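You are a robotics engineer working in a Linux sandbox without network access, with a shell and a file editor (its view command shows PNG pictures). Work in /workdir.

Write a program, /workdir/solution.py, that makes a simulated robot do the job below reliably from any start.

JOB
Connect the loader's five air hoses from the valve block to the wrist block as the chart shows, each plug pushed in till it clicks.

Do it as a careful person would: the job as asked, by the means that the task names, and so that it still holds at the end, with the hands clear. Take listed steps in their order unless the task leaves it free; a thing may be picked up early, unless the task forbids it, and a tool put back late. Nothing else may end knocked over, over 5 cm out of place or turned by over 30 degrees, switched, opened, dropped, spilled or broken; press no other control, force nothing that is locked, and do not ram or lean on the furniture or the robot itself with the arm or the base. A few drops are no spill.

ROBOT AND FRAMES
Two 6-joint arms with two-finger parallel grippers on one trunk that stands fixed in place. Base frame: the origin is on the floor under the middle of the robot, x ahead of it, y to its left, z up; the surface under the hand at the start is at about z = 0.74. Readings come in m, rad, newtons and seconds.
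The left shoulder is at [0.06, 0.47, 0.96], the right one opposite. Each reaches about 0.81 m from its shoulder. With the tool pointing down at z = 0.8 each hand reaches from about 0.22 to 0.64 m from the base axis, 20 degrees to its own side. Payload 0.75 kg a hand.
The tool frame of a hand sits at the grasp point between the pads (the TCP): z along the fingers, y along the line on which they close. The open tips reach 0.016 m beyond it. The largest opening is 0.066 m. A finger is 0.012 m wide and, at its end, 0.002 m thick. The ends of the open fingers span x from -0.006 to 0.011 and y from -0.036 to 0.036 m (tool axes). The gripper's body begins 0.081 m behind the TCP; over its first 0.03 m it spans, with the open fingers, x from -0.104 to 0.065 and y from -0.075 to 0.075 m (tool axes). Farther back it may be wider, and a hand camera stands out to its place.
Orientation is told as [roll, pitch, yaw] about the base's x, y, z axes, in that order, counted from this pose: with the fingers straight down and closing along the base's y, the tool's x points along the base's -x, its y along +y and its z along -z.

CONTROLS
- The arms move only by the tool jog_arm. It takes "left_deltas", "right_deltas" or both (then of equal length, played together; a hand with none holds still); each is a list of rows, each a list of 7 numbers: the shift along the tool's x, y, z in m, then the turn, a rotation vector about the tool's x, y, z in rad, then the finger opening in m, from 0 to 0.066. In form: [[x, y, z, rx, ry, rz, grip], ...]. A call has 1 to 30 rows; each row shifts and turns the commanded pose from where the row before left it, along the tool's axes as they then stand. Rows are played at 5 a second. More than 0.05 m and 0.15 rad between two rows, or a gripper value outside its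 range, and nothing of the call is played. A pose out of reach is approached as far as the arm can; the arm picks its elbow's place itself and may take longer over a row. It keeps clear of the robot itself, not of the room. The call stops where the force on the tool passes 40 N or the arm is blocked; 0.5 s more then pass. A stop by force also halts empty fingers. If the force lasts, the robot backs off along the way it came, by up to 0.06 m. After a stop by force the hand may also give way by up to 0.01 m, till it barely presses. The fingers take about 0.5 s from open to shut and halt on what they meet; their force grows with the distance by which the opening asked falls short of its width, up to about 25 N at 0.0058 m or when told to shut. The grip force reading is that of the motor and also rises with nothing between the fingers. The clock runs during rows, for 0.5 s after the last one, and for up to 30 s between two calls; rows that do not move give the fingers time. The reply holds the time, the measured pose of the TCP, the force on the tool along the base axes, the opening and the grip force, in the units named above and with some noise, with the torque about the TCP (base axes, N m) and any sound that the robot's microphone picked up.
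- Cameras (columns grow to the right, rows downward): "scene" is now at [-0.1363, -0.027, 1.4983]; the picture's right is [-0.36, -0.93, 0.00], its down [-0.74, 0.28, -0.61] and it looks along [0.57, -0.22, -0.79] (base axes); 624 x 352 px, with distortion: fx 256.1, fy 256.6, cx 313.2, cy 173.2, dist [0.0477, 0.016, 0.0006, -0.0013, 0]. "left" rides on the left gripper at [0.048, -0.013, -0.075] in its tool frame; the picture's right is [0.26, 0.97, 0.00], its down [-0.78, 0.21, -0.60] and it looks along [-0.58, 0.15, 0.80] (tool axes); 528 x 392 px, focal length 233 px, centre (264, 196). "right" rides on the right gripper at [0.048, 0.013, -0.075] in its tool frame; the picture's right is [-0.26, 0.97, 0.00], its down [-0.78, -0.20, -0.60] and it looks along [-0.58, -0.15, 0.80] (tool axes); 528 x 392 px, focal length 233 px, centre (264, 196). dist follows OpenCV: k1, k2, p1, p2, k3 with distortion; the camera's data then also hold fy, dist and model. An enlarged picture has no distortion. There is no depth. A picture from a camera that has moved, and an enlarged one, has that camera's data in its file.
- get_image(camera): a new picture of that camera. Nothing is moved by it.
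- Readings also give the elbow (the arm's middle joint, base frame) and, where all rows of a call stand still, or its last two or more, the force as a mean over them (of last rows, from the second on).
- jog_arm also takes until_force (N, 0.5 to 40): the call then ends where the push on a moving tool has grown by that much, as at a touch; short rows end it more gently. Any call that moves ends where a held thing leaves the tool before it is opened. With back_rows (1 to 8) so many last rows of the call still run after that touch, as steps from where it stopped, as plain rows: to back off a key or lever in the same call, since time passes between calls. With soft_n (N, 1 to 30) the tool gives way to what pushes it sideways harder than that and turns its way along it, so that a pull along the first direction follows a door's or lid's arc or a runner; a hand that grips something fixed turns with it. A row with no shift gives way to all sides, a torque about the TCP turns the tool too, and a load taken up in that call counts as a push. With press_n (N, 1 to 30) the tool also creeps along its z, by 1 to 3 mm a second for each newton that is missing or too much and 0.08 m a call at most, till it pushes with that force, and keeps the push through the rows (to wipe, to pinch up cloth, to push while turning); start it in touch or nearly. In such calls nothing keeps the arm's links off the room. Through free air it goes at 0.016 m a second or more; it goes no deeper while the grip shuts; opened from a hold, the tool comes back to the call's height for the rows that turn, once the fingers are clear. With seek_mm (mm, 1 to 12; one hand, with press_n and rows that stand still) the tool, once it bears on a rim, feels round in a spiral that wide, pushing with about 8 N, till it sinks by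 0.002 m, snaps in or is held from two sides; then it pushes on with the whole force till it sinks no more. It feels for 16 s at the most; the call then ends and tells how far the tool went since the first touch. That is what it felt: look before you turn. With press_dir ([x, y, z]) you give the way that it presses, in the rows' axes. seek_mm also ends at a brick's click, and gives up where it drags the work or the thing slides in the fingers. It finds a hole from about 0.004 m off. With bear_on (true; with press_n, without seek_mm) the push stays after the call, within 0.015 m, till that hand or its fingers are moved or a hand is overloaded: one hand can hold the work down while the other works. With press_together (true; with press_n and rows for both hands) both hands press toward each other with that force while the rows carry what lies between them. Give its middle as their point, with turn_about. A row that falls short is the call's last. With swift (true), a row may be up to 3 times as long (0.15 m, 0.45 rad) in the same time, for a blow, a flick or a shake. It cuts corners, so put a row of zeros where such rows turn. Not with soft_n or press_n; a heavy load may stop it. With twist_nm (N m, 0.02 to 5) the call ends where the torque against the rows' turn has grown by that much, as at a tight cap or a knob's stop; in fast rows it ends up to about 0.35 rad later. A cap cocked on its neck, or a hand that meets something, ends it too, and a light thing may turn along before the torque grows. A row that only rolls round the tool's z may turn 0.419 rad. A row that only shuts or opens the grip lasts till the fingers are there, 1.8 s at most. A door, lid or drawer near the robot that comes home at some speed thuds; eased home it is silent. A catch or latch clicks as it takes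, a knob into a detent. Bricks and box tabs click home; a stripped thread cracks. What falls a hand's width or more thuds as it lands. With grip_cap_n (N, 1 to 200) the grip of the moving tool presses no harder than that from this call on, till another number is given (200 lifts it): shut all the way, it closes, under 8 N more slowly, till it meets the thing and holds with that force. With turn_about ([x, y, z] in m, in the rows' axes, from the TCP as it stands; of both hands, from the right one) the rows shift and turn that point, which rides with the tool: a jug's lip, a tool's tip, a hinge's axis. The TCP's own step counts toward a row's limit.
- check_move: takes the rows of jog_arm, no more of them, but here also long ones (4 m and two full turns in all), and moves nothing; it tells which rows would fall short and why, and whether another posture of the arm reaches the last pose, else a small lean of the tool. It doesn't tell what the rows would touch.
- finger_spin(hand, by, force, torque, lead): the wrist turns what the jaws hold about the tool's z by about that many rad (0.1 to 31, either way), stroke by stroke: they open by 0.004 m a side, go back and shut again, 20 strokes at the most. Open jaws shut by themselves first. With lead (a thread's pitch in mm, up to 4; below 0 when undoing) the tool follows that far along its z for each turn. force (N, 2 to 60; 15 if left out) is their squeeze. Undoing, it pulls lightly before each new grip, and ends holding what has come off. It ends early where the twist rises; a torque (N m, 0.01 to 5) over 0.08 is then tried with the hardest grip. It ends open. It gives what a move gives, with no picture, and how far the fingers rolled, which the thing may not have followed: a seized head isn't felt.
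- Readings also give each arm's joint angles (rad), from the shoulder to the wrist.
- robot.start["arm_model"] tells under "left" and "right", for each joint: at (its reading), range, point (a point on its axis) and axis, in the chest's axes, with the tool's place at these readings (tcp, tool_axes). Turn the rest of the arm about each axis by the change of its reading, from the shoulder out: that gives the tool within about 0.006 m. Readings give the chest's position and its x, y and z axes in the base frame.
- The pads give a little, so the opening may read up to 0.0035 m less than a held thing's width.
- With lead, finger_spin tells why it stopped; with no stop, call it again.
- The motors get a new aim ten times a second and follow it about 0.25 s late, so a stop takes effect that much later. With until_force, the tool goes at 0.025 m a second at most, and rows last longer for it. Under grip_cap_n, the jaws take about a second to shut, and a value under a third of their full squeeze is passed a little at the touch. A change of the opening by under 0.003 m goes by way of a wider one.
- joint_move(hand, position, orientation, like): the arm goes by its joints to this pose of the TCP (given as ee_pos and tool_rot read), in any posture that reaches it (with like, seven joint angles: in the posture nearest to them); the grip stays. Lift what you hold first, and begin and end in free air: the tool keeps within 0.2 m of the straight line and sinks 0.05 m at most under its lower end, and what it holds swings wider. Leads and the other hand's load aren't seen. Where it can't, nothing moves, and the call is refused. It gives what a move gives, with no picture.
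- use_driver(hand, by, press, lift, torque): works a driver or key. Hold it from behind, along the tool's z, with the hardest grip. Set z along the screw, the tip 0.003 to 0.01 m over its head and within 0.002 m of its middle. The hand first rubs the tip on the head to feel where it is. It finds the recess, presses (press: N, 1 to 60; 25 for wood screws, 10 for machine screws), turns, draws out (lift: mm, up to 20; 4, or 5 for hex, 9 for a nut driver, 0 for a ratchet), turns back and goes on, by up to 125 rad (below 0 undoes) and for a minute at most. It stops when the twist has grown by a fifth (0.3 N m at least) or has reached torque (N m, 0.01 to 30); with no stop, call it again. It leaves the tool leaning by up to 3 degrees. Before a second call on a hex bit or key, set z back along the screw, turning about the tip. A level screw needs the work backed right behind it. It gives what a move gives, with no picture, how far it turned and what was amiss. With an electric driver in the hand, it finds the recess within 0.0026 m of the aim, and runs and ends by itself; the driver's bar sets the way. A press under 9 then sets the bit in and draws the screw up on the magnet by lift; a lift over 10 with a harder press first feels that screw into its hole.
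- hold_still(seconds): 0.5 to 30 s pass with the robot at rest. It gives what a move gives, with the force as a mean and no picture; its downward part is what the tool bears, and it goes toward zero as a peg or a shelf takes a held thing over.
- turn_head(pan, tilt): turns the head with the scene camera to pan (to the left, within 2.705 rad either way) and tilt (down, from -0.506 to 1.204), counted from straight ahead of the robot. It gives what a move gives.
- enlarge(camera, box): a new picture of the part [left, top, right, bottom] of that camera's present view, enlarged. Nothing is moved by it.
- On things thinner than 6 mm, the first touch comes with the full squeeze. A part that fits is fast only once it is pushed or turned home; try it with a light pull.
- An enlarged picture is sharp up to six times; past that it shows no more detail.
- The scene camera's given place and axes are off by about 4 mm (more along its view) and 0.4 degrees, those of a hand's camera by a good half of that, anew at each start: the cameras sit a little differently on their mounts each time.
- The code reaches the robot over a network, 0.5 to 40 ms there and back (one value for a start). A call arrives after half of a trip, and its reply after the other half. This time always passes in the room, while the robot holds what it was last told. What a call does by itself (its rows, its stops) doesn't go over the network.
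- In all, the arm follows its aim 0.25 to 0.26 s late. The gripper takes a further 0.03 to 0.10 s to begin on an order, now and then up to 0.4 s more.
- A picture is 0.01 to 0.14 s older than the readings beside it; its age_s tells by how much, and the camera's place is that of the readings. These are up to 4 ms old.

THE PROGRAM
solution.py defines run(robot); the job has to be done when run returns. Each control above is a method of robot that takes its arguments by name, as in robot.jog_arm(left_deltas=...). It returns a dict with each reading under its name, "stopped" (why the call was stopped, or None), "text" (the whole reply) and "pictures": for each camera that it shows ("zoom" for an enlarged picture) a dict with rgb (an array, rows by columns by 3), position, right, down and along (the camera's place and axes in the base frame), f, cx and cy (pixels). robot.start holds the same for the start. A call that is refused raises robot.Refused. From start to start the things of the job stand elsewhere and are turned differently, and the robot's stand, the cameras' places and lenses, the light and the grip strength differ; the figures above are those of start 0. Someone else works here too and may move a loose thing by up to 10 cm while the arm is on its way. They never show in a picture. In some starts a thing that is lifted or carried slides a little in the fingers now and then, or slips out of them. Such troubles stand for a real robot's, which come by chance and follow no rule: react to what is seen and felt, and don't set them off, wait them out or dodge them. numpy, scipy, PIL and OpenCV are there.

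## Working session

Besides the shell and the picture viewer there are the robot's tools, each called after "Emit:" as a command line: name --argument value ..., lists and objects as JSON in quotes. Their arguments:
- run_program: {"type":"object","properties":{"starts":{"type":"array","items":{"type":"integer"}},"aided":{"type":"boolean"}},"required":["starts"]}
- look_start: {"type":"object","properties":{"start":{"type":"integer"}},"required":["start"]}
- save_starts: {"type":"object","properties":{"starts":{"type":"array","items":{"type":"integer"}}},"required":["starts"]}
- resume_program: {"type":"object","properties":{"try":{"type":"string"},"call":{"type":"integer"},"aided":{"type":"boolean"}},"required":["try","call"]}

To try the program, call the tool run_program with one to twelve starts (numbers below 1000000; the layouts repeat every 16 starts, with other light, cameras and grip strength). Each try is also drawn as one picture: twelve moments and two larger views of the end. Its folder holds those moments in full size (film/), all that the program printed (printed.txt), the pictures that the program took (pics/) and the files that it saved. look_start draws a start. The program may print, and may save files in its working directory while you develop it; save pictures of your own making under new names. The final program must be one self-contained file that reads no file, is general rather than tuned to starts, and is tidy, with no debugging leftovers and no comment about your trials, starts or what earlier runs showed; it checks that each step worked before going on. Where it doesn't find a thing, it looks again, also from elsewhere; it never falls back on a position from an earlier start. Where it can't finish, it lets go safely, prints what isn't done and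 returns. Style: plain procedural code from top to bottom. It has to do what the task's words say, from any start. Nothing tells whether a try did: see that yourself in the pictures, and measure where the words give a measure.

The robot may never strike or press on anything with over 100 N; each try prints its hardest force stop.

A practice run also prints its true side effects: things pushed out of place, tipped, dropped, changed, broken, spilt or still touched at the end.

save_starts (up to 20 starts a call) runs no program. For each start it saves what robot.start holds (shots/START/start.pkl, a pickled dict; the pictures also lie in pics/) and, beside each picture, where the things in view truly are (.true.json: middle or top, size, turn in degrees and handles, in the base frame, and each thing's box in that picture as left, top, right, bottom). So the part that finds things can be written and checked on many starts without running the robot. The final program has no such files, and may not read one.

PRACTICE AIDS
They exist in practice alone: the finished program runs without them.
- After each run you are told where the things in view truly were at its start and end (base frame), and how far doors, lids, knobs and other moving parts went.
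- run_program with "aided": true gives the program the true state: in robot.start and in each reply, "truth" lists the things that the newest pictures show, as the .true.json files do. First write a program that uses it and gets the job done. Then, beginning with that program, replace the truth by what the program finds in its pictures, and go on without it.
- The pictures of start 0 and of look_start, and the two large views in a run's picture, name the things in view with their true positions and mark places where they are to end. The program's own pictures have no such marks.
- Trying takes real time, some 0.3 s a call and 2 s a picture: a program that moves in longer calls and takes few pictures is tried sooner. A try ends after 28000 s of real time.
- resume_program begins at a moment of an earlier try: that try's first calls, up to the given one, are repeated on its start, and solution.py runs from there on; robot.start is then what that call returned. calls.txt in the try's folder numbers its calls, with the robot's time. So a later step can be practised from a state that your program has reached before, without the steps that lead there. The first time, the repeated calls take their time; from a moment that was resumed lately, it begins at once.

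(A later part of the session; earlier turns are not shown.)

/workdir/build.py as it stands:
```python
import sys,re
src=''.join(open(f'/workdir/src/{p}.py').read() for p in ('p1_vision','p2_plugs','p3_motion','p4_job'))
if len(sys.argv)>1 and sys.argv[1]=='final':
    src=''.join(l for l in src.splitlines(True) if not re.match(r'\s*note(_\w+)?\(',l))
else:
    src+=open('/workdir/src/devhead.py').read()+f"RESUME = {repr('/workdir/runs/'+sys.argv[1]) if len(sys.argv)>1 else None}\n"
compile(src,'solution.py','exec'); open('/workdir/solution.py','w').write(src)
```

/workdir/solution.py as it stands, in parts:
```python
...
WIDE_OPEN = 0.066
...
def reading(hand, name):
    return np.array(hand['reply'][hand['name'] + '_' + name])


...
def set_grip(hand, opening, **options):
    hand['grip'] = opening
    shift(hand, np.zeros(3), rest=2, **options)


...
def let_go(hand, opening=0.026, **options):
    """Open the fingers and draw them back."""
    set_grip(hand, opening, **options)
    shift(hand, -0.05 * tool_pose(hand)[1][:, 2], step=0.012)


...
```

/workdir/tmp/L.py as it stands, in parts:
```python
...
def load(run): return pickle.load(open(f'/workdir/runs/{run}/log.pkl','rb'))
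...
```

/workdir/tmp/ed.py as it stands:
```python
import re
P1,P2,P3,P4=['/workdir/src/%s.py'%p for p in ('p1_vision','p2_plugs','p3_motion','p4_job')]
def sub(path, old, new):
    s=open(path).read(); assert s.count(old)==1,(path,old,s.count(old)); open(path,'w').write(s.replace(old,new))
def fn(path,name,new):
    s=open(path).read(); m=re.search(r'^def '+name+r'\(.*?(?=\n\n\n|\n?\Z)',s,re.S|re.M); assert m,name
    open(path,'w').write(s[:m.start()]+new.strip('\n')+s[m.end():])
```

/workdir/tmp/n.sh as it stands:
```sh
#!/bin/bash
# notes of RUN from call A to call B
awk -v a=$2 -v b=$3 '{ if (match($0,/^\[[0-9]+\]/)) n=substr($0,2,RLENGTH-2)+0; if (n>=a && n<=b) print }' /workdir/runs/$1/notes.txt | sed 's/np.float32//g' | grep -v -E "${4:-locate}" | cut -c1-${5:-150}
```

Emit:
run_program --starts '[3000,3005,3021,3037,3024,3025,3030,3032]' --aided true

```text
start 3000: the program ran to its end; ended at 609 s after 575 calls; force stops 0; side effects: none; picture: runs/041_start3000/film.png
truly, at the start (base frame, m): green air hose middle [0.217, -0.211, 0.744]; green hose plug middle [0.22, 0.017, 0.748], turned 2.0 degrees; green hose plug middle [0.228, -0.44, 0.748], turned -11.0 degrees; blue air hose middle [0.24, -0.126, 0.745]; blue hose plug middle [0.283, 0.101, 0.748], turned 33.0 degrees; white air hose middle [0.325, -0.188, 0.744]; white hose plug middle [0.322, 0.043, 0.748], turned 69.0 degrees; white hose plug middle [0.329, -0.419, 0.748], turned 107.0 degrees; red air hose middle [0.375, -0.162, 0.743]; red hose plug middle [0.374, 0.069, 0.748], turned 34.0 degrees; red hose plug middle [0.376, -0.393, 0.748], turned 127.0 degrees; yellow air hose middle [0.457, -0.116, 0.743]; yellow hose plug middle [0.478, 0.114, 0.748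], turned 50.0 degrees; yellow hose plug middle [0.436, -0.346, 0.748], turned 135.0 degrees; hose chart middle [0.755, -0.125, 0.873], turned -91.0 degrees
truly, at the end (base frame, m): green air hose middle [0.416, -0.226, 0.775]; green hose plug middle [0.504, -0.064, 0.785], turned -92.0 degrees; green hose plug middle [0.504, -0.388, 0.785], turned -90.0 degrees; blue air hose middle [0.416, -0.094, 0.772]; blue hose plug middle [0.504, 0.068, 0.785], turned 44.0 degrees; blue hose plug middle [0.504, -0.256, 0.785], turned -90.0 degrees; white air hose middle [0.391, -0.205, 0.762]; white hose plug middle [0.504, -0.108, 0.785], turned -84.0 degrees; white hose plug middle [0.504, -0.3, 0.785], turned 94.0 degrees; red air hose middle [0.397, -0.096, 0.761]; red hose plug middle [0.504, 0.025, 0.785], turned -86.0 degrees; red hose plug middle [0.504, -0.212, 0.785], turned 91.0 degrees; yellow air hose middle [0.419, -0.182, 0.765]; yellow hose plug middle [0.504, -0.02, 0.785], turned 89.0 degrees; yellow hose plug middle [0.504, -0.344, 0.785], turned 90.0 degrees; new cartridge middle [0.385, -0.6, 0.77], turned 90.0 degrees
calls 575 real 1092 seated 10 failed 0 stops 0

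start 3005: the program ran to its end; ended at 767 s after 745 calls; force stops 0; side effects: none; picture: runs/041_start3005/film.png
truly, at the start (base frame, m): green air hose middle [0.202, -0.03, 0.744]; green hose plug middle [0.208, -0.261, 0.748], turned 108.0 degrees; blue air hose middle [0.261, -0.047, 0.744]; blue hose plug middle [0.252, 0.184, 0.748], turned 94.0 degrees; blue hose plug middle [0.269, -0.278, 0.748], turned 97.0 degrees; white air hose middle [0.317, -0.103, 0.744]; white hose plug middle [0.305, 0.128, 0.748], turned 72.0 degrees; white hose plug middle [0.329, -0.334, 0.748], turned 109.0 degrees; red air hose middle [0.436, -0.156, 0.743]; red hose plug middle [0.451, 0.075, 0.748], turned 30.0 degrees; red hose plug middle [0.42, -0.386, 0.748], turned 123.0 degrees; yellow air hose middle [0.349, -0.036, 0.743]; yellow hose plug middle [0.309, 0.192, 0.748], turned 65.0 degrees; yellow hose plug middle [0.389, -0.263, 0.748], turned 150.0 degrees; hose chart middle [0.716, -0.013, 0.873], turned -90.0 degrees
truly, at the end (base frame, m): green air hose middle [0.415, -0.128, 0.775]; green hose plug middle [0.504, 0.036, 0.785], turned -87.0 degrees; green hose plug middle [0.504, -0.288, 0.785], turned 92.0 degrees; blue air hose middle [0.415, 0.007, 0.775]; blue hose plug middle [0.504, 0.168, 0.785], turned -89.0 degrees; blue hose plug middle [0.504, -0.156, 0.785], turned -91.0 degrees; white air hose middle [0.393, -0.097, 0.763]; white hose plug middle [0.504, -0.008, 0.785], turned -90.0 degrees; white hose plug middle [0.504, -0.2, 0.785], turned 100.0 degrees; red air hose middle [0.396, 0.002, 0.764]; red hose plug middle [0.504, 0.124, 0.785], turned 90.0 degrees; red hose plug middle [0.504, -0.112,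 0.785], turned -116.0 degrees; yellow air hose middle [0.416, -0.082, 0.772]; yellow hose plug middle [0.504, 0.08, 0.785], turned -79.0 degrees; yellow hose plug middle [0.504, -0.244, 0.785], turned -90.0 degrees; clamp nut middle [0.415, -0.64, 0.87], turned -90.0 degrees
calls 745 real 1383 seated 10 failed 5 stops 1

start 3021: the program ran to its end; ended at 653 s after 633 calls; force stops 0; side effects: none; picture: runs/041_start3021/film.png
truly, at the start (base frame, m): blue air hose middle [0.261, -0.047, 0.744]; blue hose plug middle [0.252, 0.184, 0.748], turned 94.0 degrees; blue hose plug middle [0.269, -0.278, 0.748], turned 97.0 degrees; white air hose middle [0.317, -0.103, 0.744]; white hose plug middle [0.305, 0.128, 0.748], turned 72.0 degrees; white hose plug middle [0.329, -0.334, 0.748], turned 109.0 degrees; red air hose middle [0.436, -0.156, 0.743]; red hose plug middle [0.451, 0.075, 0.748], turned 30.0 degrees; red hose plug middle [0.42, -0.386, 0.748], turned 123.0 degrees; yellow air hose middle [0.349, -0.036, 0.743]; yellow hose plug middle [0.309, 0.192, 0.748], turned 65.0 degrees; yellow hose plug middle [0.389, -0.263, 0.748], turned 150.0 degrees; new cartridge middle [0.385, -0.5, 0.77], turned 90.0 degrees
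truly, at the end (base frame, m): green air hose middle [0.415, -0.127, 0.777]; green hose plug middle [0.504, 0.036, 0.785], turned -88.0 degrees; green hose plug middle [0.504, -0.288, 0.785], turned 92.0 degrees; blue air hose middle [0.415, 0.006, 0.775]; blue hose plug middle [0.504, 0.168, 0.785], turned -87.0 degrees; blue hose plug middle [0.504, -0.156, 0.785], turned 90.0 degrees; white air hose middle [0.39, -0.104, 0.765]; white hose plug middle [0.504, -0.008, 0.785], turned -88.0 degrees; white hose plug middle [0.504, -0.2, 0.785], turned -90.0 degrees; red air hose middle [0.397, 0.006, 0.761]; red hose plug middle [0.504, 0.124, 0.785], turned 88.0 degrees; red hose plug middle [0.504, -0.112, 0.785], turned 91.0 degrees; yellow air hose middle [0.417, -0.082, 0.77]; yellow hose plug middle [0.504, 0.08, 0.785], turned -74.0 degrees; yellow hose plug middle [0.504, -0.244, 0.785], turned 92.0 degrees; clamp nut middle [0.415, -0.64, 0.87], turned -90.0 degrees
calls 633 real 1203 seated 10 failed 2 stops 0

start 3037: the program ran to its end; ended at 681 s after 654 calls; force stops 0; side effects: none; picture: runs/041_start3037/film.png
truly, at the start (base frame, m): blue air hose middle [0.261, -0.047, 0.744]; blue hose plug middle [0.252, 0.184, 0.748], turned 94.0 degrees; blue hose plug middle [0.269, -0.278, 0.748], turned 97.0 degrees; white air hose middle [0.317, -0.103, 0.744]; white hose plug middle [0.305, 0.128, 0.748], turned 72.0 degrees; white hose plug middle [0.329, -0.334, 0.748], turned 109.0 degrees; red air hose middle [0.436, -0.156, 0.743]; red hose plug middle [0.451, 0.075, 0.748], turned 30.0 degrees; red hose plug middle [0.42, -0.386, 0.748], turned 123.0 degrees; yellow air hose middle [0.349, -0.036, 0.743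]; yellow hose plug middle [0.309, 0.192, 0.748], turned 65.0 degrees; yellow hose plug middle [0.389, -0.263, 0.748], turned 150.0 degrees; new cartridge middle [0.385, -0.5, 0.77], turned 90.0 degrees; hose chart middle [0.716, -0.013, 0.873], turned -90.0 degrees
truly, at the end (base frame, m): green air hose middle [0.416, -0.127, 0.776]; green hose plug middle [0.504, 0.036, 0.785], turned -90.0 degrees; green hose plug middle [0.504, -0.288, 0.785], turned 92.0 degrees; blue air hose middle [0.415, 0.005, 0.774]; blue hose plug middle [0.504, 0.168, 0.785], turned -87.0 degrees; blue hose plug middle [0.504, -0.156, 0.785], turned 91.0 degrees; white air hose middle [0.39, -0.103, 0.764]; white hose plug middle [0.504, -0.008, 0.785], turned -90.0 degrees; white hose plug middle [0.504, -0.2, 0.785], turned -90.0 degrees; red air hose middle [0.397, 0.006, 0.761]; red hose plug middle [0.504, 0.124, 0.785], turned 89.0 degrees; red hose plug middle [0.504, -0.112, 0.785], turned 99.0 degrees; yellow air hose middle [0.417, -0.082, 0.769]; yellow hose plug middle [0.504, 0.08, 0.785], turned 55.0 degrees; yellow hose plug middle [0.504, -0.244, 0.785], turned 94.0 degrees; clamp nut middle [0.415, -0.64, 0.87], turned -90.0 degrees
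calls 654 real 1187 seated 10 failed 3 stops 2

start 3024: the program ran to its end; ended at 578 s after 539 calls; force stops 0; side effects: none; picture: runs/041_start3024/film.png
truly, at the start (base frame, m): green air hose middle [0.325, -0.167, 0.744]; green hose plug middle [0.371, 0.058, 0.748], turned 50.0 degrees; green hose plug middle [0.315, -0.397, 0.748], turned 116.0 degrees; blue air hose middle [0.239, -0.004, 0.744]; blue hose plug middle [0.282, -0.231, 0.748], turned 21.0 degrees; white air hose middle [0.28, -0.101, 0.75]; white hose plug middle [0.307, 0.124, 0.748], turned 165.0 degrees; white hose plug middle [0.323, -0.323, 0.748], turned 21.0 degrees; red air hose middle [0.421, -0.021, 0.745]; red hose plug middle [0.478, 0.203, 0.748], turned 27.0 degrees; red hose plug middle [0.361, -0.243, 0.748], turned 106.0 degrees; yellow air hose middle [0.435, -0.074, 0.743]; yellow hose plug middle [0.403, 0.154, 0.748], turned 53.0 degrees; yellow hose plug middle [0.443, -0.3, 0.748], turned 36.0 degrees; new cartridge middle [0.385, -0.5, 0.77], turned 90.0 degrees
truly, at the end (base frame, m): green air hose middle [0.417, -0.125, 0.775]; green hose plug middle [0.504, 0.036, 0.785], turned 90.0 degrees; green hose plug middle [0.504, -0.288, 0.785], turned 90.0 degrees; blue air hose middle [0.415, 0.005, 0.776]; blue hose plug middle [0.504, 0.168, 0.785], turned -89.0 degrees; blue hose plug middle [0.504, -0.156, 0.785], turned -93.0 degrees; white air hose middle [0.392, -0.103, 0.764]; white hose plug middle [0.504, -0.008, 0.785], turned 89.0 degrees; white hose plug middle [0.504, -0.2, 0.785], turned 90.0 degrees; red air hose middle [0.399, 0.007, 0.761]; red hose plug middle [0.504, 0.124, 0.784], turned 87.0 degrees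; red hose plug middle [0.504, -0.112, 0.785], turned -90.0 degrees; yellow air hose middle [0.417, -0.083, 0.769]; yellow hose plug middle [0.504, 0.08, 0.785], turned -84.0 degrees; yellow hose plug middle [0.504, -0.244, 0.785], turned 90.0 degrees; clamp nut middle [0.415, -0.64, 0.87], turned -90.0 degrees
calls 539 real 1032 seated 10 failed 1 stops 0

start 3025: the program ran to its end; ended at 595 s after 587 calls; force stops 0; side effects: none; picture: runs/041_start3025/film.png
truly, at the start (base frame, m): green air hose middle [0.219, -0.062, 0.744]; green hose plug middle [0.228, -0.293, 0.748], turned 109.0 degrees; blue air hose middle [0.293, -0.007, 0.744]; blue hose plug middle [0.292, 0.224, 0.748], turned 92.0 degrees; blue hose plug middle [0.294, -0.238, 0.748], turned 95.0 degrees; white air hose middle [0.334, -0.042, 0.744]; white hose plug middle [0.331, 0.189, 0.748], turned 69.0 degrees; white hose plug middle [0.337, -0.273, 0.748], turned 107.0 degrees; red air hose middle [0.428, -0.172, 0.743]; red hose plug middle [0.431, 0.058, 0.748], turned 73.0 degrees; red hose plug middle [0.403, -0.402, 0.748], turned 99.0 degrees; yellow air hose middle [0.467, -0.035, 0.743]; yellow hose plug middle [0.456, 0.196, 0.748], turned 81.0 degrees; yellow hose plug middle [0.477, -0.266, 0.748], turned 163.0 degrees; hose chart middle [0.711, -0.098, 0.873], turned -94.0 degrees; new cartridge middle [0.385, -0.5, 0.77], turned 90.0 degrees
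truly, at the end (base frame, m): green air hose middle [0.415, -0.126, 0.775]; green hose plug middle [0.504, 0.036, 0.785], turned -89.0 degrees; green hose plug middle [0.504, -0.288, 0.785], turned -91.0 degrees; blue air hose middle [0.416, 0.005, 0.773]; blue hose plug middle [0.504, 0.168, 0.785], turned -62.0 degrees; blue hose plug middle [0.504, -0.156, 0.785], turned 91.0 degrees; white air hose middle [0.39, -0.107, 0.763]; white hose plug middle [0.504, -0.008, 0.785], turned -90.0 degrees; white hose plug middle [0.504, -0.2, 0.785], turned 91.0 degrees; red air hose middle [0.402, -0.014, 0.761]; red hose plug middle [0.504, 0.123, 0.785], turned 91.0 degrees; red hose plug middle [0.504, -0.112, 0.785], turned 93.0 degrees; yellow air hose middle [0.433, -0.068, 0.762]; yellow hose plug middle [0.504, 0.08, 0.785], turned 90.0 degrees; yellow hose plug middle [0.504, -0.244, 0.785], turned -91.0 degrees; new cartridge middle [0.385, -0.5, 0.77], turned 90.0 degrees
calls 587 real 1101 seated 10 failed 1 stops 0

start 3030: the program ran to its end; ended at 543 s after 534 calls; force stops 0; side effects: none; picture: runs/041_start3030/film.png
truly, at the start (base frame, m): green air hose middle [0.222, -0.058, 0.744]; green hose plug middle [0.231, 0.173, 0.748], turned 84.0 degrees; green hose plug middle [0.214, -0.288, 0.748], turned 118.0 degrees; blue air hose middle [0.273, -0.01, 0.744]; blue hose plug middle [0.274, 0.22, 0.748], turned 95.0 degrees; blue hose plug middle [0.228, -0.234, 0.748], turned 0.0 degrees; white air hose middle [0.302, -0.1, 0.744]; white hose plug middle [0.309, 0.131, 0.748], turned 72.0 degrees; white hose plug middle [0.293, -0.331, 0.748], turned 126.0 degrees; red air hose middle [0.482, -0.182, 0.743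]; red hose plug middle [0.478, 0.05, 0.748], turned 35.0 degrees; red hose plug middle [0.486, -0.412, 0.748], turned 128.0 degrees; yellow air hose middle [0.404, -0.002, 0.743]; yellow hose plug middle [0.406, 0.229, 0.748], turned 54.0 degrees; yellow hose plug middle [0.402, -0.233, 0.748], turned 140.0 degrees; hose chart middle [0.72, -0.001, 0.873], turned -85.0 degrees
truly, at the end (base frame, m): green air hose middle [0.415, -0.128, 0.776]; green hose plug middle [0.504, 0.036, 0.785], turned -89.0 degrees; green hose plug middle [0.504, -0.288, 0.785], turned -90.0 degrees; blue air hose middle [0.416, 0.006, 0.772]; blue hose plug middle [0.504, 0.168, 0.785], turned 88.0 degrees; blue hose plug middle [0.504, -0.156, 0.784], turned -108.0 degrees; white air hose middle [0.391, -0.104, 0.763]; white hose plug middle [0.504, -0.008, 0.785], turned -88.0 degrees; white hose plug middle [0.504, -0.2, 0.785], turned 91.0 degrees; red air hose middle [0.397, 0.003, 0.76]; red hose plug middle [0.504, 0.124, 0.785], turned 26.0 degrees; red hose plug middle [0.504, -0.112, 0.785], turned 92.0 degrees; yellow air hose middle [0.417, -0.083, 0.768]; yellow hose plug middle [0.504, 0.08, 0.785], turned 68.0 degrees; yellow hose plug middle [0.504, -0.244, 0.785], turned 90.0 degrees; clamp nut middle [0.415, -0.64, 0.87], turned -90.0 degrees
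calls 534 real 964 seated 10 failed 0 stops 0

start 3032: the program ran to its end; ended at 640 s after 616 calls; force stops 0; side effects: none; picture: runs/041_start3032/film.png
truly, at the start (base frame, m): green air hose middle [0.217, -0.212, 0.744]; green hose plug middle [0.22, 0.016, 0.748], turned 1.0 degrees; green hose plug middle [0.228, -0.44, 0.748], turned -11.0 degrees; blue air hose middle [0.24, -0.126, 0.745]; blue hose plug middle [0.283, 0.101, 0.748], turned 33.0 degrees; white air hose middle [0.325, -0.188, 0.744]; white hose plug middle [0.322, 0.043, 0.748], turned 69.0 degrees; white hose plug middle [0.328, -0.419, 0.748], turned 107.0 degrees; red air hose middle [0.375, -0.162, 0.743]; red hose plug middle [0.374, 0.069, 0.748], turned 34.0 degrees; red hose plug middle [0.375, -0.393, 0.748], turned 127.0 degrees; yellow air hose middle [0.457, -0.116, 0.743]; yellow hose plug middle [0.478, 0.114, 0.748], turned 50.0 degrees; yellow hose plug middle [0.436, -0.346, 0.748], turned 135.0 degrees; new cartridge middle [0.385, -0.6, 0.77], turned 90.0 degrees
truly, at the end (base frame, m): green air hose middle [0.416, -0.227, 0.775]; green hose plug middle [0.504, -0.064, 0.785], turned -90.0 degrees; green hose plug middle [0.504, -0.388, 0.784], turned 96.0 degrees; blue air hose middle [0.416, -0.094, 0.773]; blue hose plug middle [0.504, 0.068, 0.785], turned 31.0 degrees; blue hose plug middle [0.504, -0.256, 0.785], turned 95.0 degrees; white air hose middle [0.391, -0.205, 0.762]; white hose plug middle [0.504, -0.108, 0.785], turned -89.0 degrees; white hose plug middle [0.504, -0.3, 0.785], turned 91.0 degrees; red air hose middle [0.396, -0.097, 0.761]; red hose plug middle [0.504, 0.024, 0.785], turned -78.0 degrees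; red hose plug middle [0.504, -0.212, 0.785], turned 94.0 degrees; yellow air hose middle [0.418, -0.182, 0.767]; yellow hose plug middle [0.504, -0.02, 0.785], turned 89.0 degrees; yellow hose plug middle [0.504, -0.344, 0.785], turned 90.0 degrees; new cartridge middle [0.385, -0.6, 0.77], turned 90.0 degrees
calls 616 real 1167 seated 10 failed 2 stops 0
```

```bash
cd /workdir; grep -H "STOP\|FAILED\|\] pull \|\] again" runs/041_*/notes.txt | sed 's/runs.041_start//; s/.notes.txt//' | cut -c1-130; cat > tmp/why.py <<'E'
import re,sys
for f in sys.argv[1:]:
    t=open(f+'/notes.txt').read()
    for part in re.split(r'(?<=\n)(?=\[\d+\] ports)',t):
        m=re.search(r"\[(\d+)\] == after (\(.*?\)) FAILED",part)
        if not m: continue
        keep=[l for l in part.split('\n') if re.match(r'\[\d+\] (plan|close|gripped|hold|well|lay|STOP|HEARD|part)',l)]
        s=' | '.join(re.sub(r'\s+',' ',re.sub(r'^\[\d+\] ','',l))[:(38 if 'hold' in l else 15 if re.search('close|gripped|well|STOP',l) else 52)] for l in keep)
        print(f[-4:],m.group(1),s[:420])
E
python3 tmp/why.py runs/041_*
```

```text
3005:[135] == after ('red', 1) FAILED 162.7
3005:[238] again ('red', 0) 0.5446 [ 1.343 -0.548 -0.5  ]
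3005:[517] == after ('green', 1) FAILED 549.8
3005:[553] == after ('green', 0) FAILED 566.0
3005:[632] STOP left stopped in row 6 (left hand): the held thing left the tool; the commanded pose is now the measured one []
3005:[634] == after ('green', 0) FAILED 648.8
3005:[691] == after ('green', 0) FAILED 707.7
3021:[158] == after ('red', 1) FAILED 182.0
3021:[511] == after ('green', 1) FAILED 535.6
3024:[429] == after ('blue', 0) FAILED 459.9
3025:[473] == after ('green', 1) FAILED 484.1
3032:[412] == after ('blue', 1) FAILED 440.6
3032:[471] == after ('green', 1) FAILED 485.2
3037:[156] == after ('red', 1) FAILED 182.4
3037:[509] == after ('green', 1) FAILED 544.5
3037:[545] == after ('green', 0) FAILED 560.8
3037:[623] STOP left None ['left hand out of reach, approached as far as the arm can: row 2 (row 2: the arm is stretched; short by
3037:[624] STOP left None ['left hand out of reach, approached as far as the arm can: row 1 (row 1: joint 2, 5 at its end (1 is at
3005 135 plan ('red', 1) right pitch 26.0 roll 0.0 cost 0.016 | close 0.5106 [- | plan ('red', 1) right pitch 26.0 roll 0.0 cost 0.016 | part 0.032 | close 0.5974 [  | gripped 0.0292  | HEARD thud, thud
3005 517 plan ('green', 1) right pitch 14.0 roll -16.0 cost 1 | close 0.5288 [- | plan ('green', 1) right pitch 26.0 roll -32.0 cost 2 | close 0.4992 [- | gripped 0.0141  | hold 0.5846 [-6.023 -3.796 26.191] [-0 | well 9.4712 26. | lay [ 0.274 -0.237 0.768]
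3005 553 plan ('green', 1) right pitch 26.0 roll 0.0 cost 0.3 | plan ('green', 0) left pitch 26.0 roll 32.0 cost 2.5 | close 0.4977 [-
3005 634 plan ('green', 0) left pitch 20.0 roll 16.0 cost 0.9 | close 0.5928 [- | plan ('green', 0) left pitch 20.0 roll 16.0 cost 0.9 | close 0.6322 [- | gripped 0.0144  | hold 0.6304 [-3.169 -0.077 15.573] [-0 | well 10.2913 15 | STOP left stopp
3005 691 plan ('green', 0) right pitch 26.0 roll 16.0 cost 1. | close 0.5175 [  | plan ('green', 0) right pitch 26.0 roll 16.0 cost 1. | close 0.6019 [  | gripped 0.0142  | hold 0.5778 [-5.128 -2.706 18.888] [-0 | well 12.2974 18 | hold 0.5211 [-1.745 -1.693 17.911] [-0 | well 10.4393 17 | hold 0.5255 [-4.167 -2.396 21.419] [-0 | well 12.7964 21 | lay [ 0.287 -0.04 0.765]
3021 158 plan ('red', 1) right pitch 26.0 roll 0.0 cost 0.006 | close 0.5431 [- | plan ('red', 1) right pitch 26.0 roll 0.0 cost 0.006 | part -0.012 | close 0.6039 [0 | gripped 0.0163  | hold 0.6127 [ 4.914 -0.551 9.611] [-0. | well 0.6398 9.6 | lay [ 0.416 -0.212 0.758]
3021 511 plan ('green', 1) right pitch 20.0 roll -24.0 cost 1 | close 0.5877 [0 | plan ('green', 1) right pitch 26.0 roll -32.0 cost 2 | close 0.5243 [- | gripped 0.0143  | hold 0.5449 [-5.192 -1.884 23.14 ] [-0 | well 13.4414 23 | lay [ 0.274 -0.243 0.767]
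3024 429 plan ('blue', 1) right pitch 26.0 roll 0.0 cost 0.04 | plan ('blue', 0) left pitch 26.0 roll 32.0 cost 2.57 | close 0.5798 [ 
3025 473 plan ('green', 1) right pitch 14.0 roll -16.0 cost 1 | plan ('green', 1) right pitch 14.0 roll -16.0 cost 1 | close 0.5069 [  | plan ('green', 1) right pitch 20.0 roll -24.0 cost 1 | close 0.5315 [- | gripped 0.014 3 | hold 0.5333 [-4.592 -1.317 21.358] [-0 | well 13.4813 21 | lay [ 0.275 -0.287 0.766]
3032 412 plan ('green', 1) right pitch 14.0 roll -16.0 cost 1 | plan ('blue', 1) right pitch 26.0 roll -16.0 cost 0. | close 0.5926 [- | plan ('blue', 1) right pitch 26.0 roll -24.0 cost 1. | close 0.568 [ 2 | gripped 0.0144  | hold 0.5983 [-9.832 -2.631 29.794] [-0 | well 14.6964 29 | lay [ 0.287 -0.168 0.769]
3032 471 plan ('green', 1) right pitch 14.0 roll -16.0 cost 1 | plan ('green', 1) right pitch 14.0 roll -16.0 cost 1 | close 0.5498 [  | plan ('green', 1) right pitch 14.0 roll -24.0 cost 2 | close 0.5686 [- | gripped 0.0139  | hold 0.5401 [-5.204 -1.365 23.278] [-0 | well 12.2869 23 | lay [ 0.271 -0.398 0.769]
3037 156 plan ('red', 1) right pitch 26.0 roll 0.0 cost 0.013 | close 0.5027 [- | plan ('red', 1) right pitch 26.0 roll 0.0 cost 0.013 | part 0.012 | close 0.5846 [- | gripped 0.016 3 | hold 0.6155 [ 4.475 -0.601 8.758] [-0. | well 0.4271 8.7 | lay [ 0.41 -0.209 0.757]
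3037 509 plan ('green', 1) right pitch 14.0 roll -16.0 cost 1 | close 0.5047 [- | plan ('green', 1) right pitch 20.0 roll -32.0 cost 2 | close 0.5385 [  | gripped 0.0136  | hold 0.5251 [-6.243 -1.107 22.344] [-0 | well 14.1242 22 | lay [ 0.272 -0.249 0.767]
3037 545 plan ('green', 1) right pitch 26.0 roll 0.0 cost 0.3 | plan ('green', 0) left pitch 26.0 roll 32.0 cost 2.5 | close 0.54 [ 4.
```

```bash
cd /workdir; tmp/n.sh 041_start3005 108 140 "locate|check|ports|ring|rank" 130 | head -40; tmp/n.sh 041_start3037 596 630 "locate|check|ports|ring|rank|touch" 230 | head -14; cd tmp;  python3 - <<'E'
from L import *
log=load('041_start3005')
print([(i+1,l[1].get('camera')) for i,l in enumerate(log) if 105<i<145 and l[0] in('enlarge','get_image')])
for i in range(124,138):
    l=log[i]
    if l[0]=='jog_arm': print(i+1,np.array(l[2]['right_ee_pos']),l[2]['right_opening'],l[2].get('heard'),l[2]['right_force'])
E
```

```text
[108] == after ('yellow', 0) seated 127.8
[114] plugs 
[115] plan ('red', 1) right pitch 26.0 roll 0.0 cost 0.0166
[118] close 0.5106 [-2.452  2.722 -4.934] [-0.452 -1.278 -4.934] [ 0.272 -0.962 -0.012] [(0.96122634)]
[118] rooms [ 0.     1.909  0.    21.983  1.331 31.419  5.134]
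[119] plan ('red', 1) right pitch 26.0 roll 0.0 cost 0.0166
[119] part 0.032
[121]   touch [  1.861  -1.409 -36.351] [-2.3 -3.2  1.4]
[122]   touch [  1.33    1.636 -30.975] [0.2 1.3 2.8]
[123]   touch [ -0.546   0.666 -21.937] [-0.1  0.8  2.7]
[124]   touch [ -2.17   -0.171 -15.137] [-3.5 -2.6  7.9]
[125]   touch [ -5.399   3.389 -10.224] [ 2.1 -0.5  9.2]
[127]   draw [ -0.415  -3.164 -11.098] [-3.8 -4.3  0.7]
[128]   draw [ -0.774  -1.049 -12.369] [-3.9 -4.1  3.3]
[129]   draw [  0.306   0.391 -12.785] [-4.  -4.1  2. ]
[130]   draw [ -0.398  -0.648 -11.106] [-2.5 -3.5  2.2]
[131] close 0.5974 [ 3.017 10.403  2.687] [ 0.017  0.403 -2.248] [ 0.263 -0.965 -0.023] [(0.8250277)]
[132]   touch [-3.309 -2.43  -4.138] [-5.7 -7.1  7.5]
[133] gripped 0.0292 25.0 [-0.229  1.144 18.551]
[135] == after ('red', 1) FAILED 162.7
[137] HEARD thud, thud
[596]   eased [14.299 -0.612 -0.591] [-10.4  -4.    6. ]
[598] == after ('green', 1) seated 619.4
[604] plugs 
[605] plan ('green', 0) left pitch 20.0 roll 16.0 cost 0.9291
[608] close 0.6082 [ 2.886  1.909 -0.678] [-0.114 -2.091 -0.678] [-0.331  0.944 -0.015] [(0.96055305)]
[608] rooms [100. 100. 100. 100. 100. 100. 100.]
[609] plan ('green', 0) left pitch 26.0 roll 16.0 cost 0.9105
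[611] close 0.6329 [-0.258 -0.823 -1.837] [ 0.742 -2.823 -2.516] [-0.324  0.946  0.002] [(0.86431694)]
[619] gripped 0.0141 29.8 [-1.203  0.698 12.421]
[621] hold 0.6044 [-2.85   2.043 15.151] [-0.904  0.03   0.427] 0.0141
[621] insert ('green', 0) roll -8.0 0.078
[621] well 9.7031 15.1508 [11.309 10.914 10.601 11.552 15.151]
[623] STOP left None ['left hand out of reach, approached as far as the arm can: row 2 (row 2: the arm is stretched; short by 0.006 m and 0.052 rad)']
[624] STOP left None ['left hand out of reach, approached as far as the arm can: row 1 (row 1: joint 2, 5 at its end (1 is at the shoulder); short by 0.016 m and 0.0 rad)']
[(111, 'scene'), (112, 'scene'), (113, 'scene'), (114, 'scene'), (118, 'right'), (131, 'right'), (138, 'scene'), (139, 'scene'), (140, 'scene'), (141, 'scene'), (145, 'right')]
125 [ 0.417 -0.279  0.763] 0.011 None [2.1, -0.5, 9.2]
126 [ 0.413 -0.279  0.759] 0.0361 None [-0.1, -0.2, -0.6]
127 [ 0.407 -0.269  0.762] 0.0361 None [-3.8, -4.3, 0.7]
128 [ 0.407 -0.26   0.763] 0.0361 None [-3.9, -4.1, 3.3]
129 [ 0.406 -0.251  0.763] 0.0361 None [-4.0, -4.1, 2.0]
130 [ 0.403 -0.245  0.762] 0.0363 None [-2.5, -3.5, 2.2]
132 [ 0.406 -0.24   0.76 ] 0.0297 None [-5.7, -7.1, 7.5]
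133 [ 0.407 -0.239  0.76 ] 0.0292 None [-3.9, -3.7, 6.0]
134 [ 0.407 -0.239  0.76 ] 0.0299 None [1.3, 0.5, 0.5]
135 [ 0.398 -0.221  0.791] 0.0299 None [-0.7, -0.8, -5.3]
136 [ 0.397 -0.222  0.887] 0.0299 None [0.0, 0.7, -4.9]
137 [ 0.29  -0.456  1.015] 0.0262 thud, thud [-0.7, 0.4, -2.7]
```

```bash
cd /workdir/tmp; python3 L.py 041_start3005 113 114 118 131 140 141;  python3 -c "
import cv2
im=cv2.imread('a.png'); cv2.imwrite('as.png',cv2.resize(im,None,fx=0.8,fy=0.8,interpolation=cv2.INTER_AREA))"; grep -h "HEARD" ../runs/0[34]*/notes.txt | sed 's/.*HEARD//' | sort | uniq -c; grep -H "thud" ../runs/0[34]*/notes.txt | cut -c1-80
```

```text
      2  pop
    393  snap
      2  thud
      1  thud, thud
../runs/031_start31/notes.txt:[508] HEARD thud
../runs/040_start3006/notes.txt:[318] HEARD thud
../runs/041_start3005/notes.txt:[137] HEARD thud, thud
```

View /workdir/tmp/as.png

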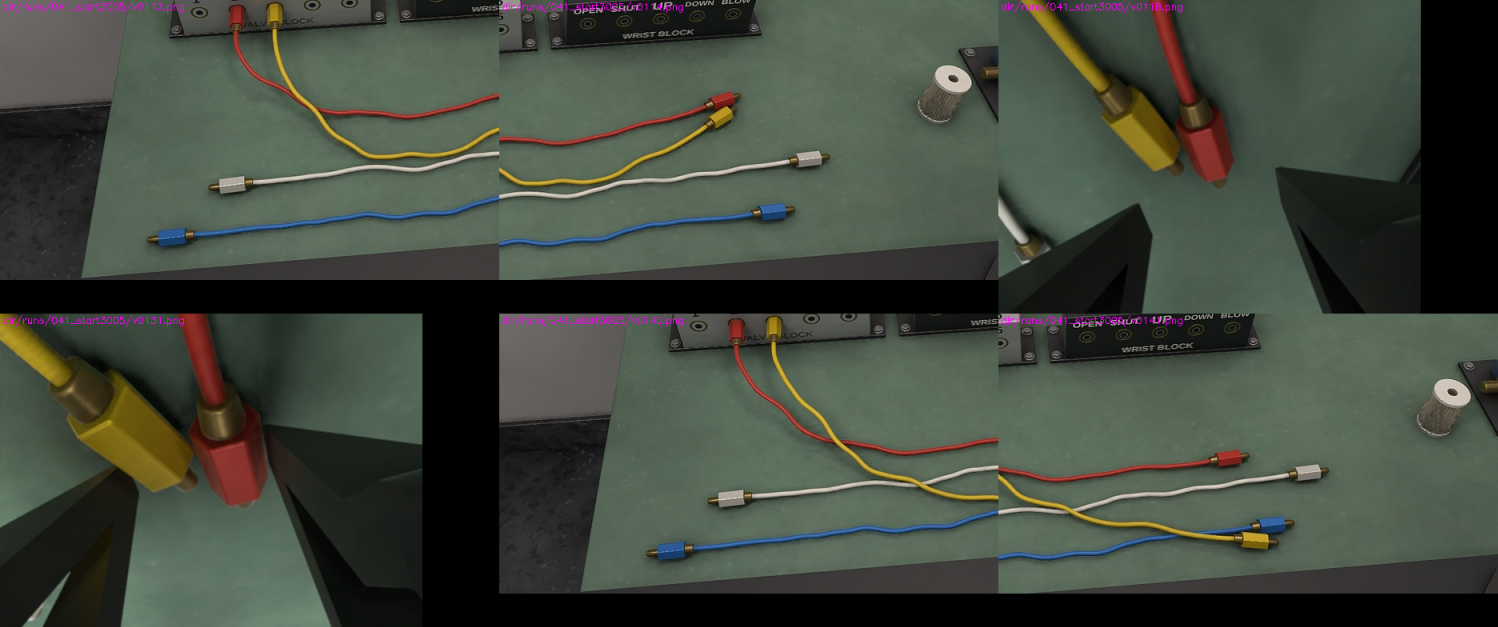

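```bash
cd /workdir; tmp/n.sh 040_start3006 286 321 "locate|check|ports|ring|rank|touch" 130 | tail -22; echo; tmp/n.sh 031_start31 490 510 "locate|check|ports|ring|rank|touch" 130 | tail -12; cd tmp; python3 - <<'E'
from L import *
for run,a,b in(('040_start3006',296,321),('031_start31',497,510)):
  log=load(run)
  for i in range(a,b):
    l=log[i]
    if l[0]=='jog_arm':
        h='left' if 'left_deltas' in l[1] else 'right'
        print(i+1,np.array(l[2][h+'_ee_pos']),l[2][h+'_opening'],l[1][h+'_deltas'][-1][-1],l[2].get('heard'),l[2][h+'_force'])
E
```

```text
[286]   push 2 [ 5.589  0.92  -0.813] [-10.8  -5.3   3.8] 0.0162 None
[287]   push 4 [ 6.711  0.693 -1.147] [-15.6  -8.2   4.9] 0.0162 None
[288]   push 6 [ 7.339  0.476 -1.365] [-17.4  -7.5   3.2] 0.0162 None
[289]   push 8 [ 8.067  0.66  -1.383] [-18.9  -6.7   3. ] 0.0162 None
[290] HEARD snap
[290]   push 10 [11.723  0.506 -0.736] [-16.   -5.    0.3] 0.0162 snap
[291]   push 12 [12.308  0.979 -0.574] [-24.3  -9.1   4.1] 0.0162 None
[292]   eased [12.426  0.835 -0.309] [-9.3 -4.   5.6]
[294] == after ('white', 1) seated 314.6
[300] plugs 
[301] plan ('blue', 0) left pitch 26.0 roll 0.0 cost 0.078
[304] close 0.5983 [-5.016  1.346  2.425] [ 0.984 -5.654  2.425] [-0.005  1.     0.02 ] [(0.9076308)]
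[304] rooms [15.656 14.75  18.094 19.36  26.094 19.36  27.062]
[305] plan ('blue', 0) left pitch 26.0 roll 0.0 cost 0.078
[307] close 0.6239 [-0.46  -1.735  0.596] [ 1.54  -6.735  3.021] [-0.011  1.     0.019] [(0.843639)]
[315] gripped 0.0159 31.1 [-3.259  0.495 12.311]
[317] hold 0.6431 [-2.507 -0.902 11.987] [-0.919  0.014  0.395] 0.0159
[317] insert ('blue', 0) roll 0.0 0.0466
[317] well 8.2802 11.9873 [15.257 12.887 11.099 11.987]
[318] HEARD thud
[320] == after ('blue', 0) FAILED 339.7

[494] plan ('green', 0) left pitch 26.0 roll 16.0 cost 0.7063
[496] close 0.6261 [ 1.064 -5.211  3.225] [ 6.064 -9.211  2.33 ] [-0.24  0.97  0.04] [(0.80241144)]
[504] gripped 0.0141 33.5 [-2.7   -1.377 13.949]
[506] hold 0.5528 [-2.344 -1.557 13.858] [-0.912  0.021  0.41 ] 0.014
[506] insert ('green', 0) roll -8.0 0.0791
[506] well 8.7411 13.8584 [16.085 14.183 11.413 10.655 13.858]
[508] HEARD thud
[508] STOP left stopped in row 4 (left hand): the held thing left the tool; the commanded pose is now the measured one []
[510] == after ('green', 0) FAILED 507.3
302 [0.288 0.128 0.887] 0.0361 0.036 None [-4.0, 6.1, 0.6]
303 [0.292 0.116 0.81 ] 0.0361 0.036 None [-1.8, 3.2, 1.6]
306 [0.289 0.13  0.782] 0.0361 0.036 None [0.0, -1.5, 2.5]
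308 [0.286 0.135 0.776] 0.0231 0.023 None [0.0, -1.1, 1.9]
309 [0.286 0.137 0.769] 0.0231 0.023 None [0.1, 0.3, 2.4]
310 [0.287 0.14  0.766] 0.0231 0.023 None [0.3, -1.4, 1.0]
311 [0.287 0.141 0.764] 0.0231 0.023 None [1.4, -1.2, 2.3]
312 [0.287 0.142 0.762] 0.0231 0.023 None [0.4, -1.0, 2.6]
313 [0.287 0.142 0.759] 0.0229 0.023 None [-0.3, -1.5, 6.7]
314 [0.287 0.142 0.759] 0.0229 0.023 None [0.9, -4.6, 9.5]
315 [0.288 0.142 0.759] 0.0159 0 None [0.7, -4.5, 9.4]
316 [0.286 0.14  0.772] 0.0159 0.0 None [0.0, 0.8, -3.2]
318 [0.315 0.146 0.863] 0.0001 0.0 thud [0.5, -1.0, -4.3]
319 [0.316 0.146 0.864] 0.0259 0.026 None [-0.2, -2.4, -3.2]
320 [0.32  0.125 0.913] 0.0259 0.026 None [-2.1, 3.8, -1.8]
321 [0.306 0.445 1.016] 0.0259 0.026 None [0.5, 0.2, -3.3]
498 [0.225 0.207 0.769] 0.0232 0.023 None [-1.1, 1.5, 2.3]
499 [0.225 0.208 0.767] 0.0232 0.023 None [1.5, -2.8, 2.1]
500 [0.224 0.209 0.765] 0.0232 0.023 None [0.0, -1.1, 1.7]
501 [0.223 0.211 0.764] 0.0232 0.023 None [1.1, -1.7, 2.0]
502 [0.223 0.212 0.763] 0.0229 0.023 None [1.7, -1.6, 5.4]
503 [0.223 0.212 0.762] 0.0225 0.023 None [4.8, -2.7, 11.6]
504 [0.221 0.212 0.762] 0.0141 0 None [2.3, -1.7, 10.4]
505 [0.224 0.209 0.776] 0.014 0.0 None [-0.5, 0.1, -4.1]
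507 [0.267 0.174 0.864] 0.0154 0.0 None [-1.3, 0.3, -3.2]
508 [0.289 0.161 0.871] 0.0 0.0 thud [5.1, -6.1, -1.0]
509 [0.289 0.162 0.87 ] 0.0259 0.026 None [4.1, -5.2, -2.4]
510 [0.3   0.145 0.919] 0.0259 0.026 None [-6.0, 7.3, -0.7]
```

```bash
cd /workdir/tmp && python3 - <<'E'
from ed import *
sub(P4,'''    """Open the fingers and draw them back."""
    set_grip(hand, opening, **options)
''','''    """Open the fingers, wider than whatever is between them, and draw them back."""
    set_grip(hand, float(np.clip(reading(hand, 'opening') + 0.009, opening, WIDE_OPEN)), **options)
''')
E
cd .. && python3 build.py final && python3 tmp/lint.py | tail -1; awk 'length>120' solution.py | head; grep -n "note(\|pickle\|truth" solution.py | head; diff tmp/final_v2.py solution.py; cp solution.py tmp/final_v3.py
```

```text
undefined {'refusal', 'misfit', 'ridge'}
7c7
< from itertools import combinations
---
> from itertools import combinations, product
265,267c265,267
< def locate_hand(view, blocks, tcp):
<     """The shift and turn that make a hand camera's view agree with the blocks; None if too little of them shows."""
<     error = np.zeros(6)
---
> def locate_hand(view, blocks, tcp, guess):
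>     """The shift and turn that make a hand camera's view agree with the blocks, and how many patches then agree."""
>     error = np.r_[guess, np.zeros(3)]
271c271
<             return None
---
>             return error, 0
282c282
<     return error if agreeing >= 9 else None
---
>     return error, agreeing
728c728
< def update_error(hand, blocks):
---
> def update_error(hand, blocks, guesses=((0, 0, 0),), needed=9):
730,731c730,732
<     change = locate_hand(hand_view(hand), blocks, tool_pose(hand)[0])
<     if change is not None:
---
>     view, tcp = hand_view(hand), tool_pose(hand)[0]
>     change, agreeing = max((locate_hand(view, blocks, tcp, guess) for guess in guesses), key=lambda fit: fit[1])
>     if agreeing >= needed:
735c736
<     return change is not None
---
>     return agreeing >= needed
764c765
<         if update_error(hand, blocks):
---
>         if update_error(hand, blocks, product((0, -0.02, 0.02), repeat=3), needed=14):
1079,1080c1080,1081
<     """Open the fingers and draw them back."""
<     set_grip(hand, opening, **options)
---
>     """Open the fingers, wider than whatever is between them, and draw them back."""
>     set_grip(hand, float(np.clip(reading(hand, 'opening') + 0.009, opening, WIDE_OPEN)), **options)
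1256c1257,1260
<     update_error(hand, cell['blocks'])
---
>     if not update_error(hand, cell['blocks']):
>         move(hand, above + 0.05 * unit(mouth_of(cell, other_end(end)) - mouth), frame, 0.025)
>         update_error(hand, cell['blocks'])
>         move(hand, above, frame, 0.025)
1278c1282,1285
<     """Set the held plug on a free part of the table: near where it lay or, for the other hand, toward its port."""
---
>     """Set the held plug on a free part of the table: near where it lay or, for the other hand, toward its port.
> 
>     A hose whose other end is seated isn't stretched; one whose other end lies free isn't pushed.
>     """
1285,1286c1292,1296
<     score = (room_at(cell, end[0], goals) - 0.1 * np.linalg.norm(goals - target, axis=1)
<              - np.maximum(np.linalg.norm(goals - mouth_of(cell, other_end(end)), axis=1) - 0.85 * HOSE_LENGTH, 0))
---
>     score = room_at(cell, end[0], goals) - 0.1 * np.linalg.norm(goals - target, axis=1)
>     if other_end(end) in cell['seated']:
>         score -= np.maximum(np.linalg.norm(goals - mouth_of(cell, other_end(end)), axis=1) - 0.85 * HOSE_LENGTH, 0)
>     else:
>         score -= 0.3 * np.maximum((plug['centre'] - goals) @ plug['frame'][:, 0], 0)
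1325c1335
<     Of a hose's two plugs, one near the table's edge goes first, as the hose pushes the other one a little.
---
>     A hose that goes slack on the way to a port pushes its other plug a little, which matters near the table's edge.
1331c1341,1343
<             ranks[end] += 0.1 * ramp(plugs[other_end(end)]['centre'][0], NEAR_EDGE + 0.01, NEAR_EDGE - 0.03)
---
>             other = plugs[other_end(end)]['centre']
>             slack = ramp(np.linalg.norm(other - mouth_of(cell, end)) - HOSE_LENGTH, 0.1, 0.04)
>             ranks[end] += 0.15 * slack * ramp(other[0], NEAR_EDGE + 0.01, NEAR_EDGE - 0.03)
```

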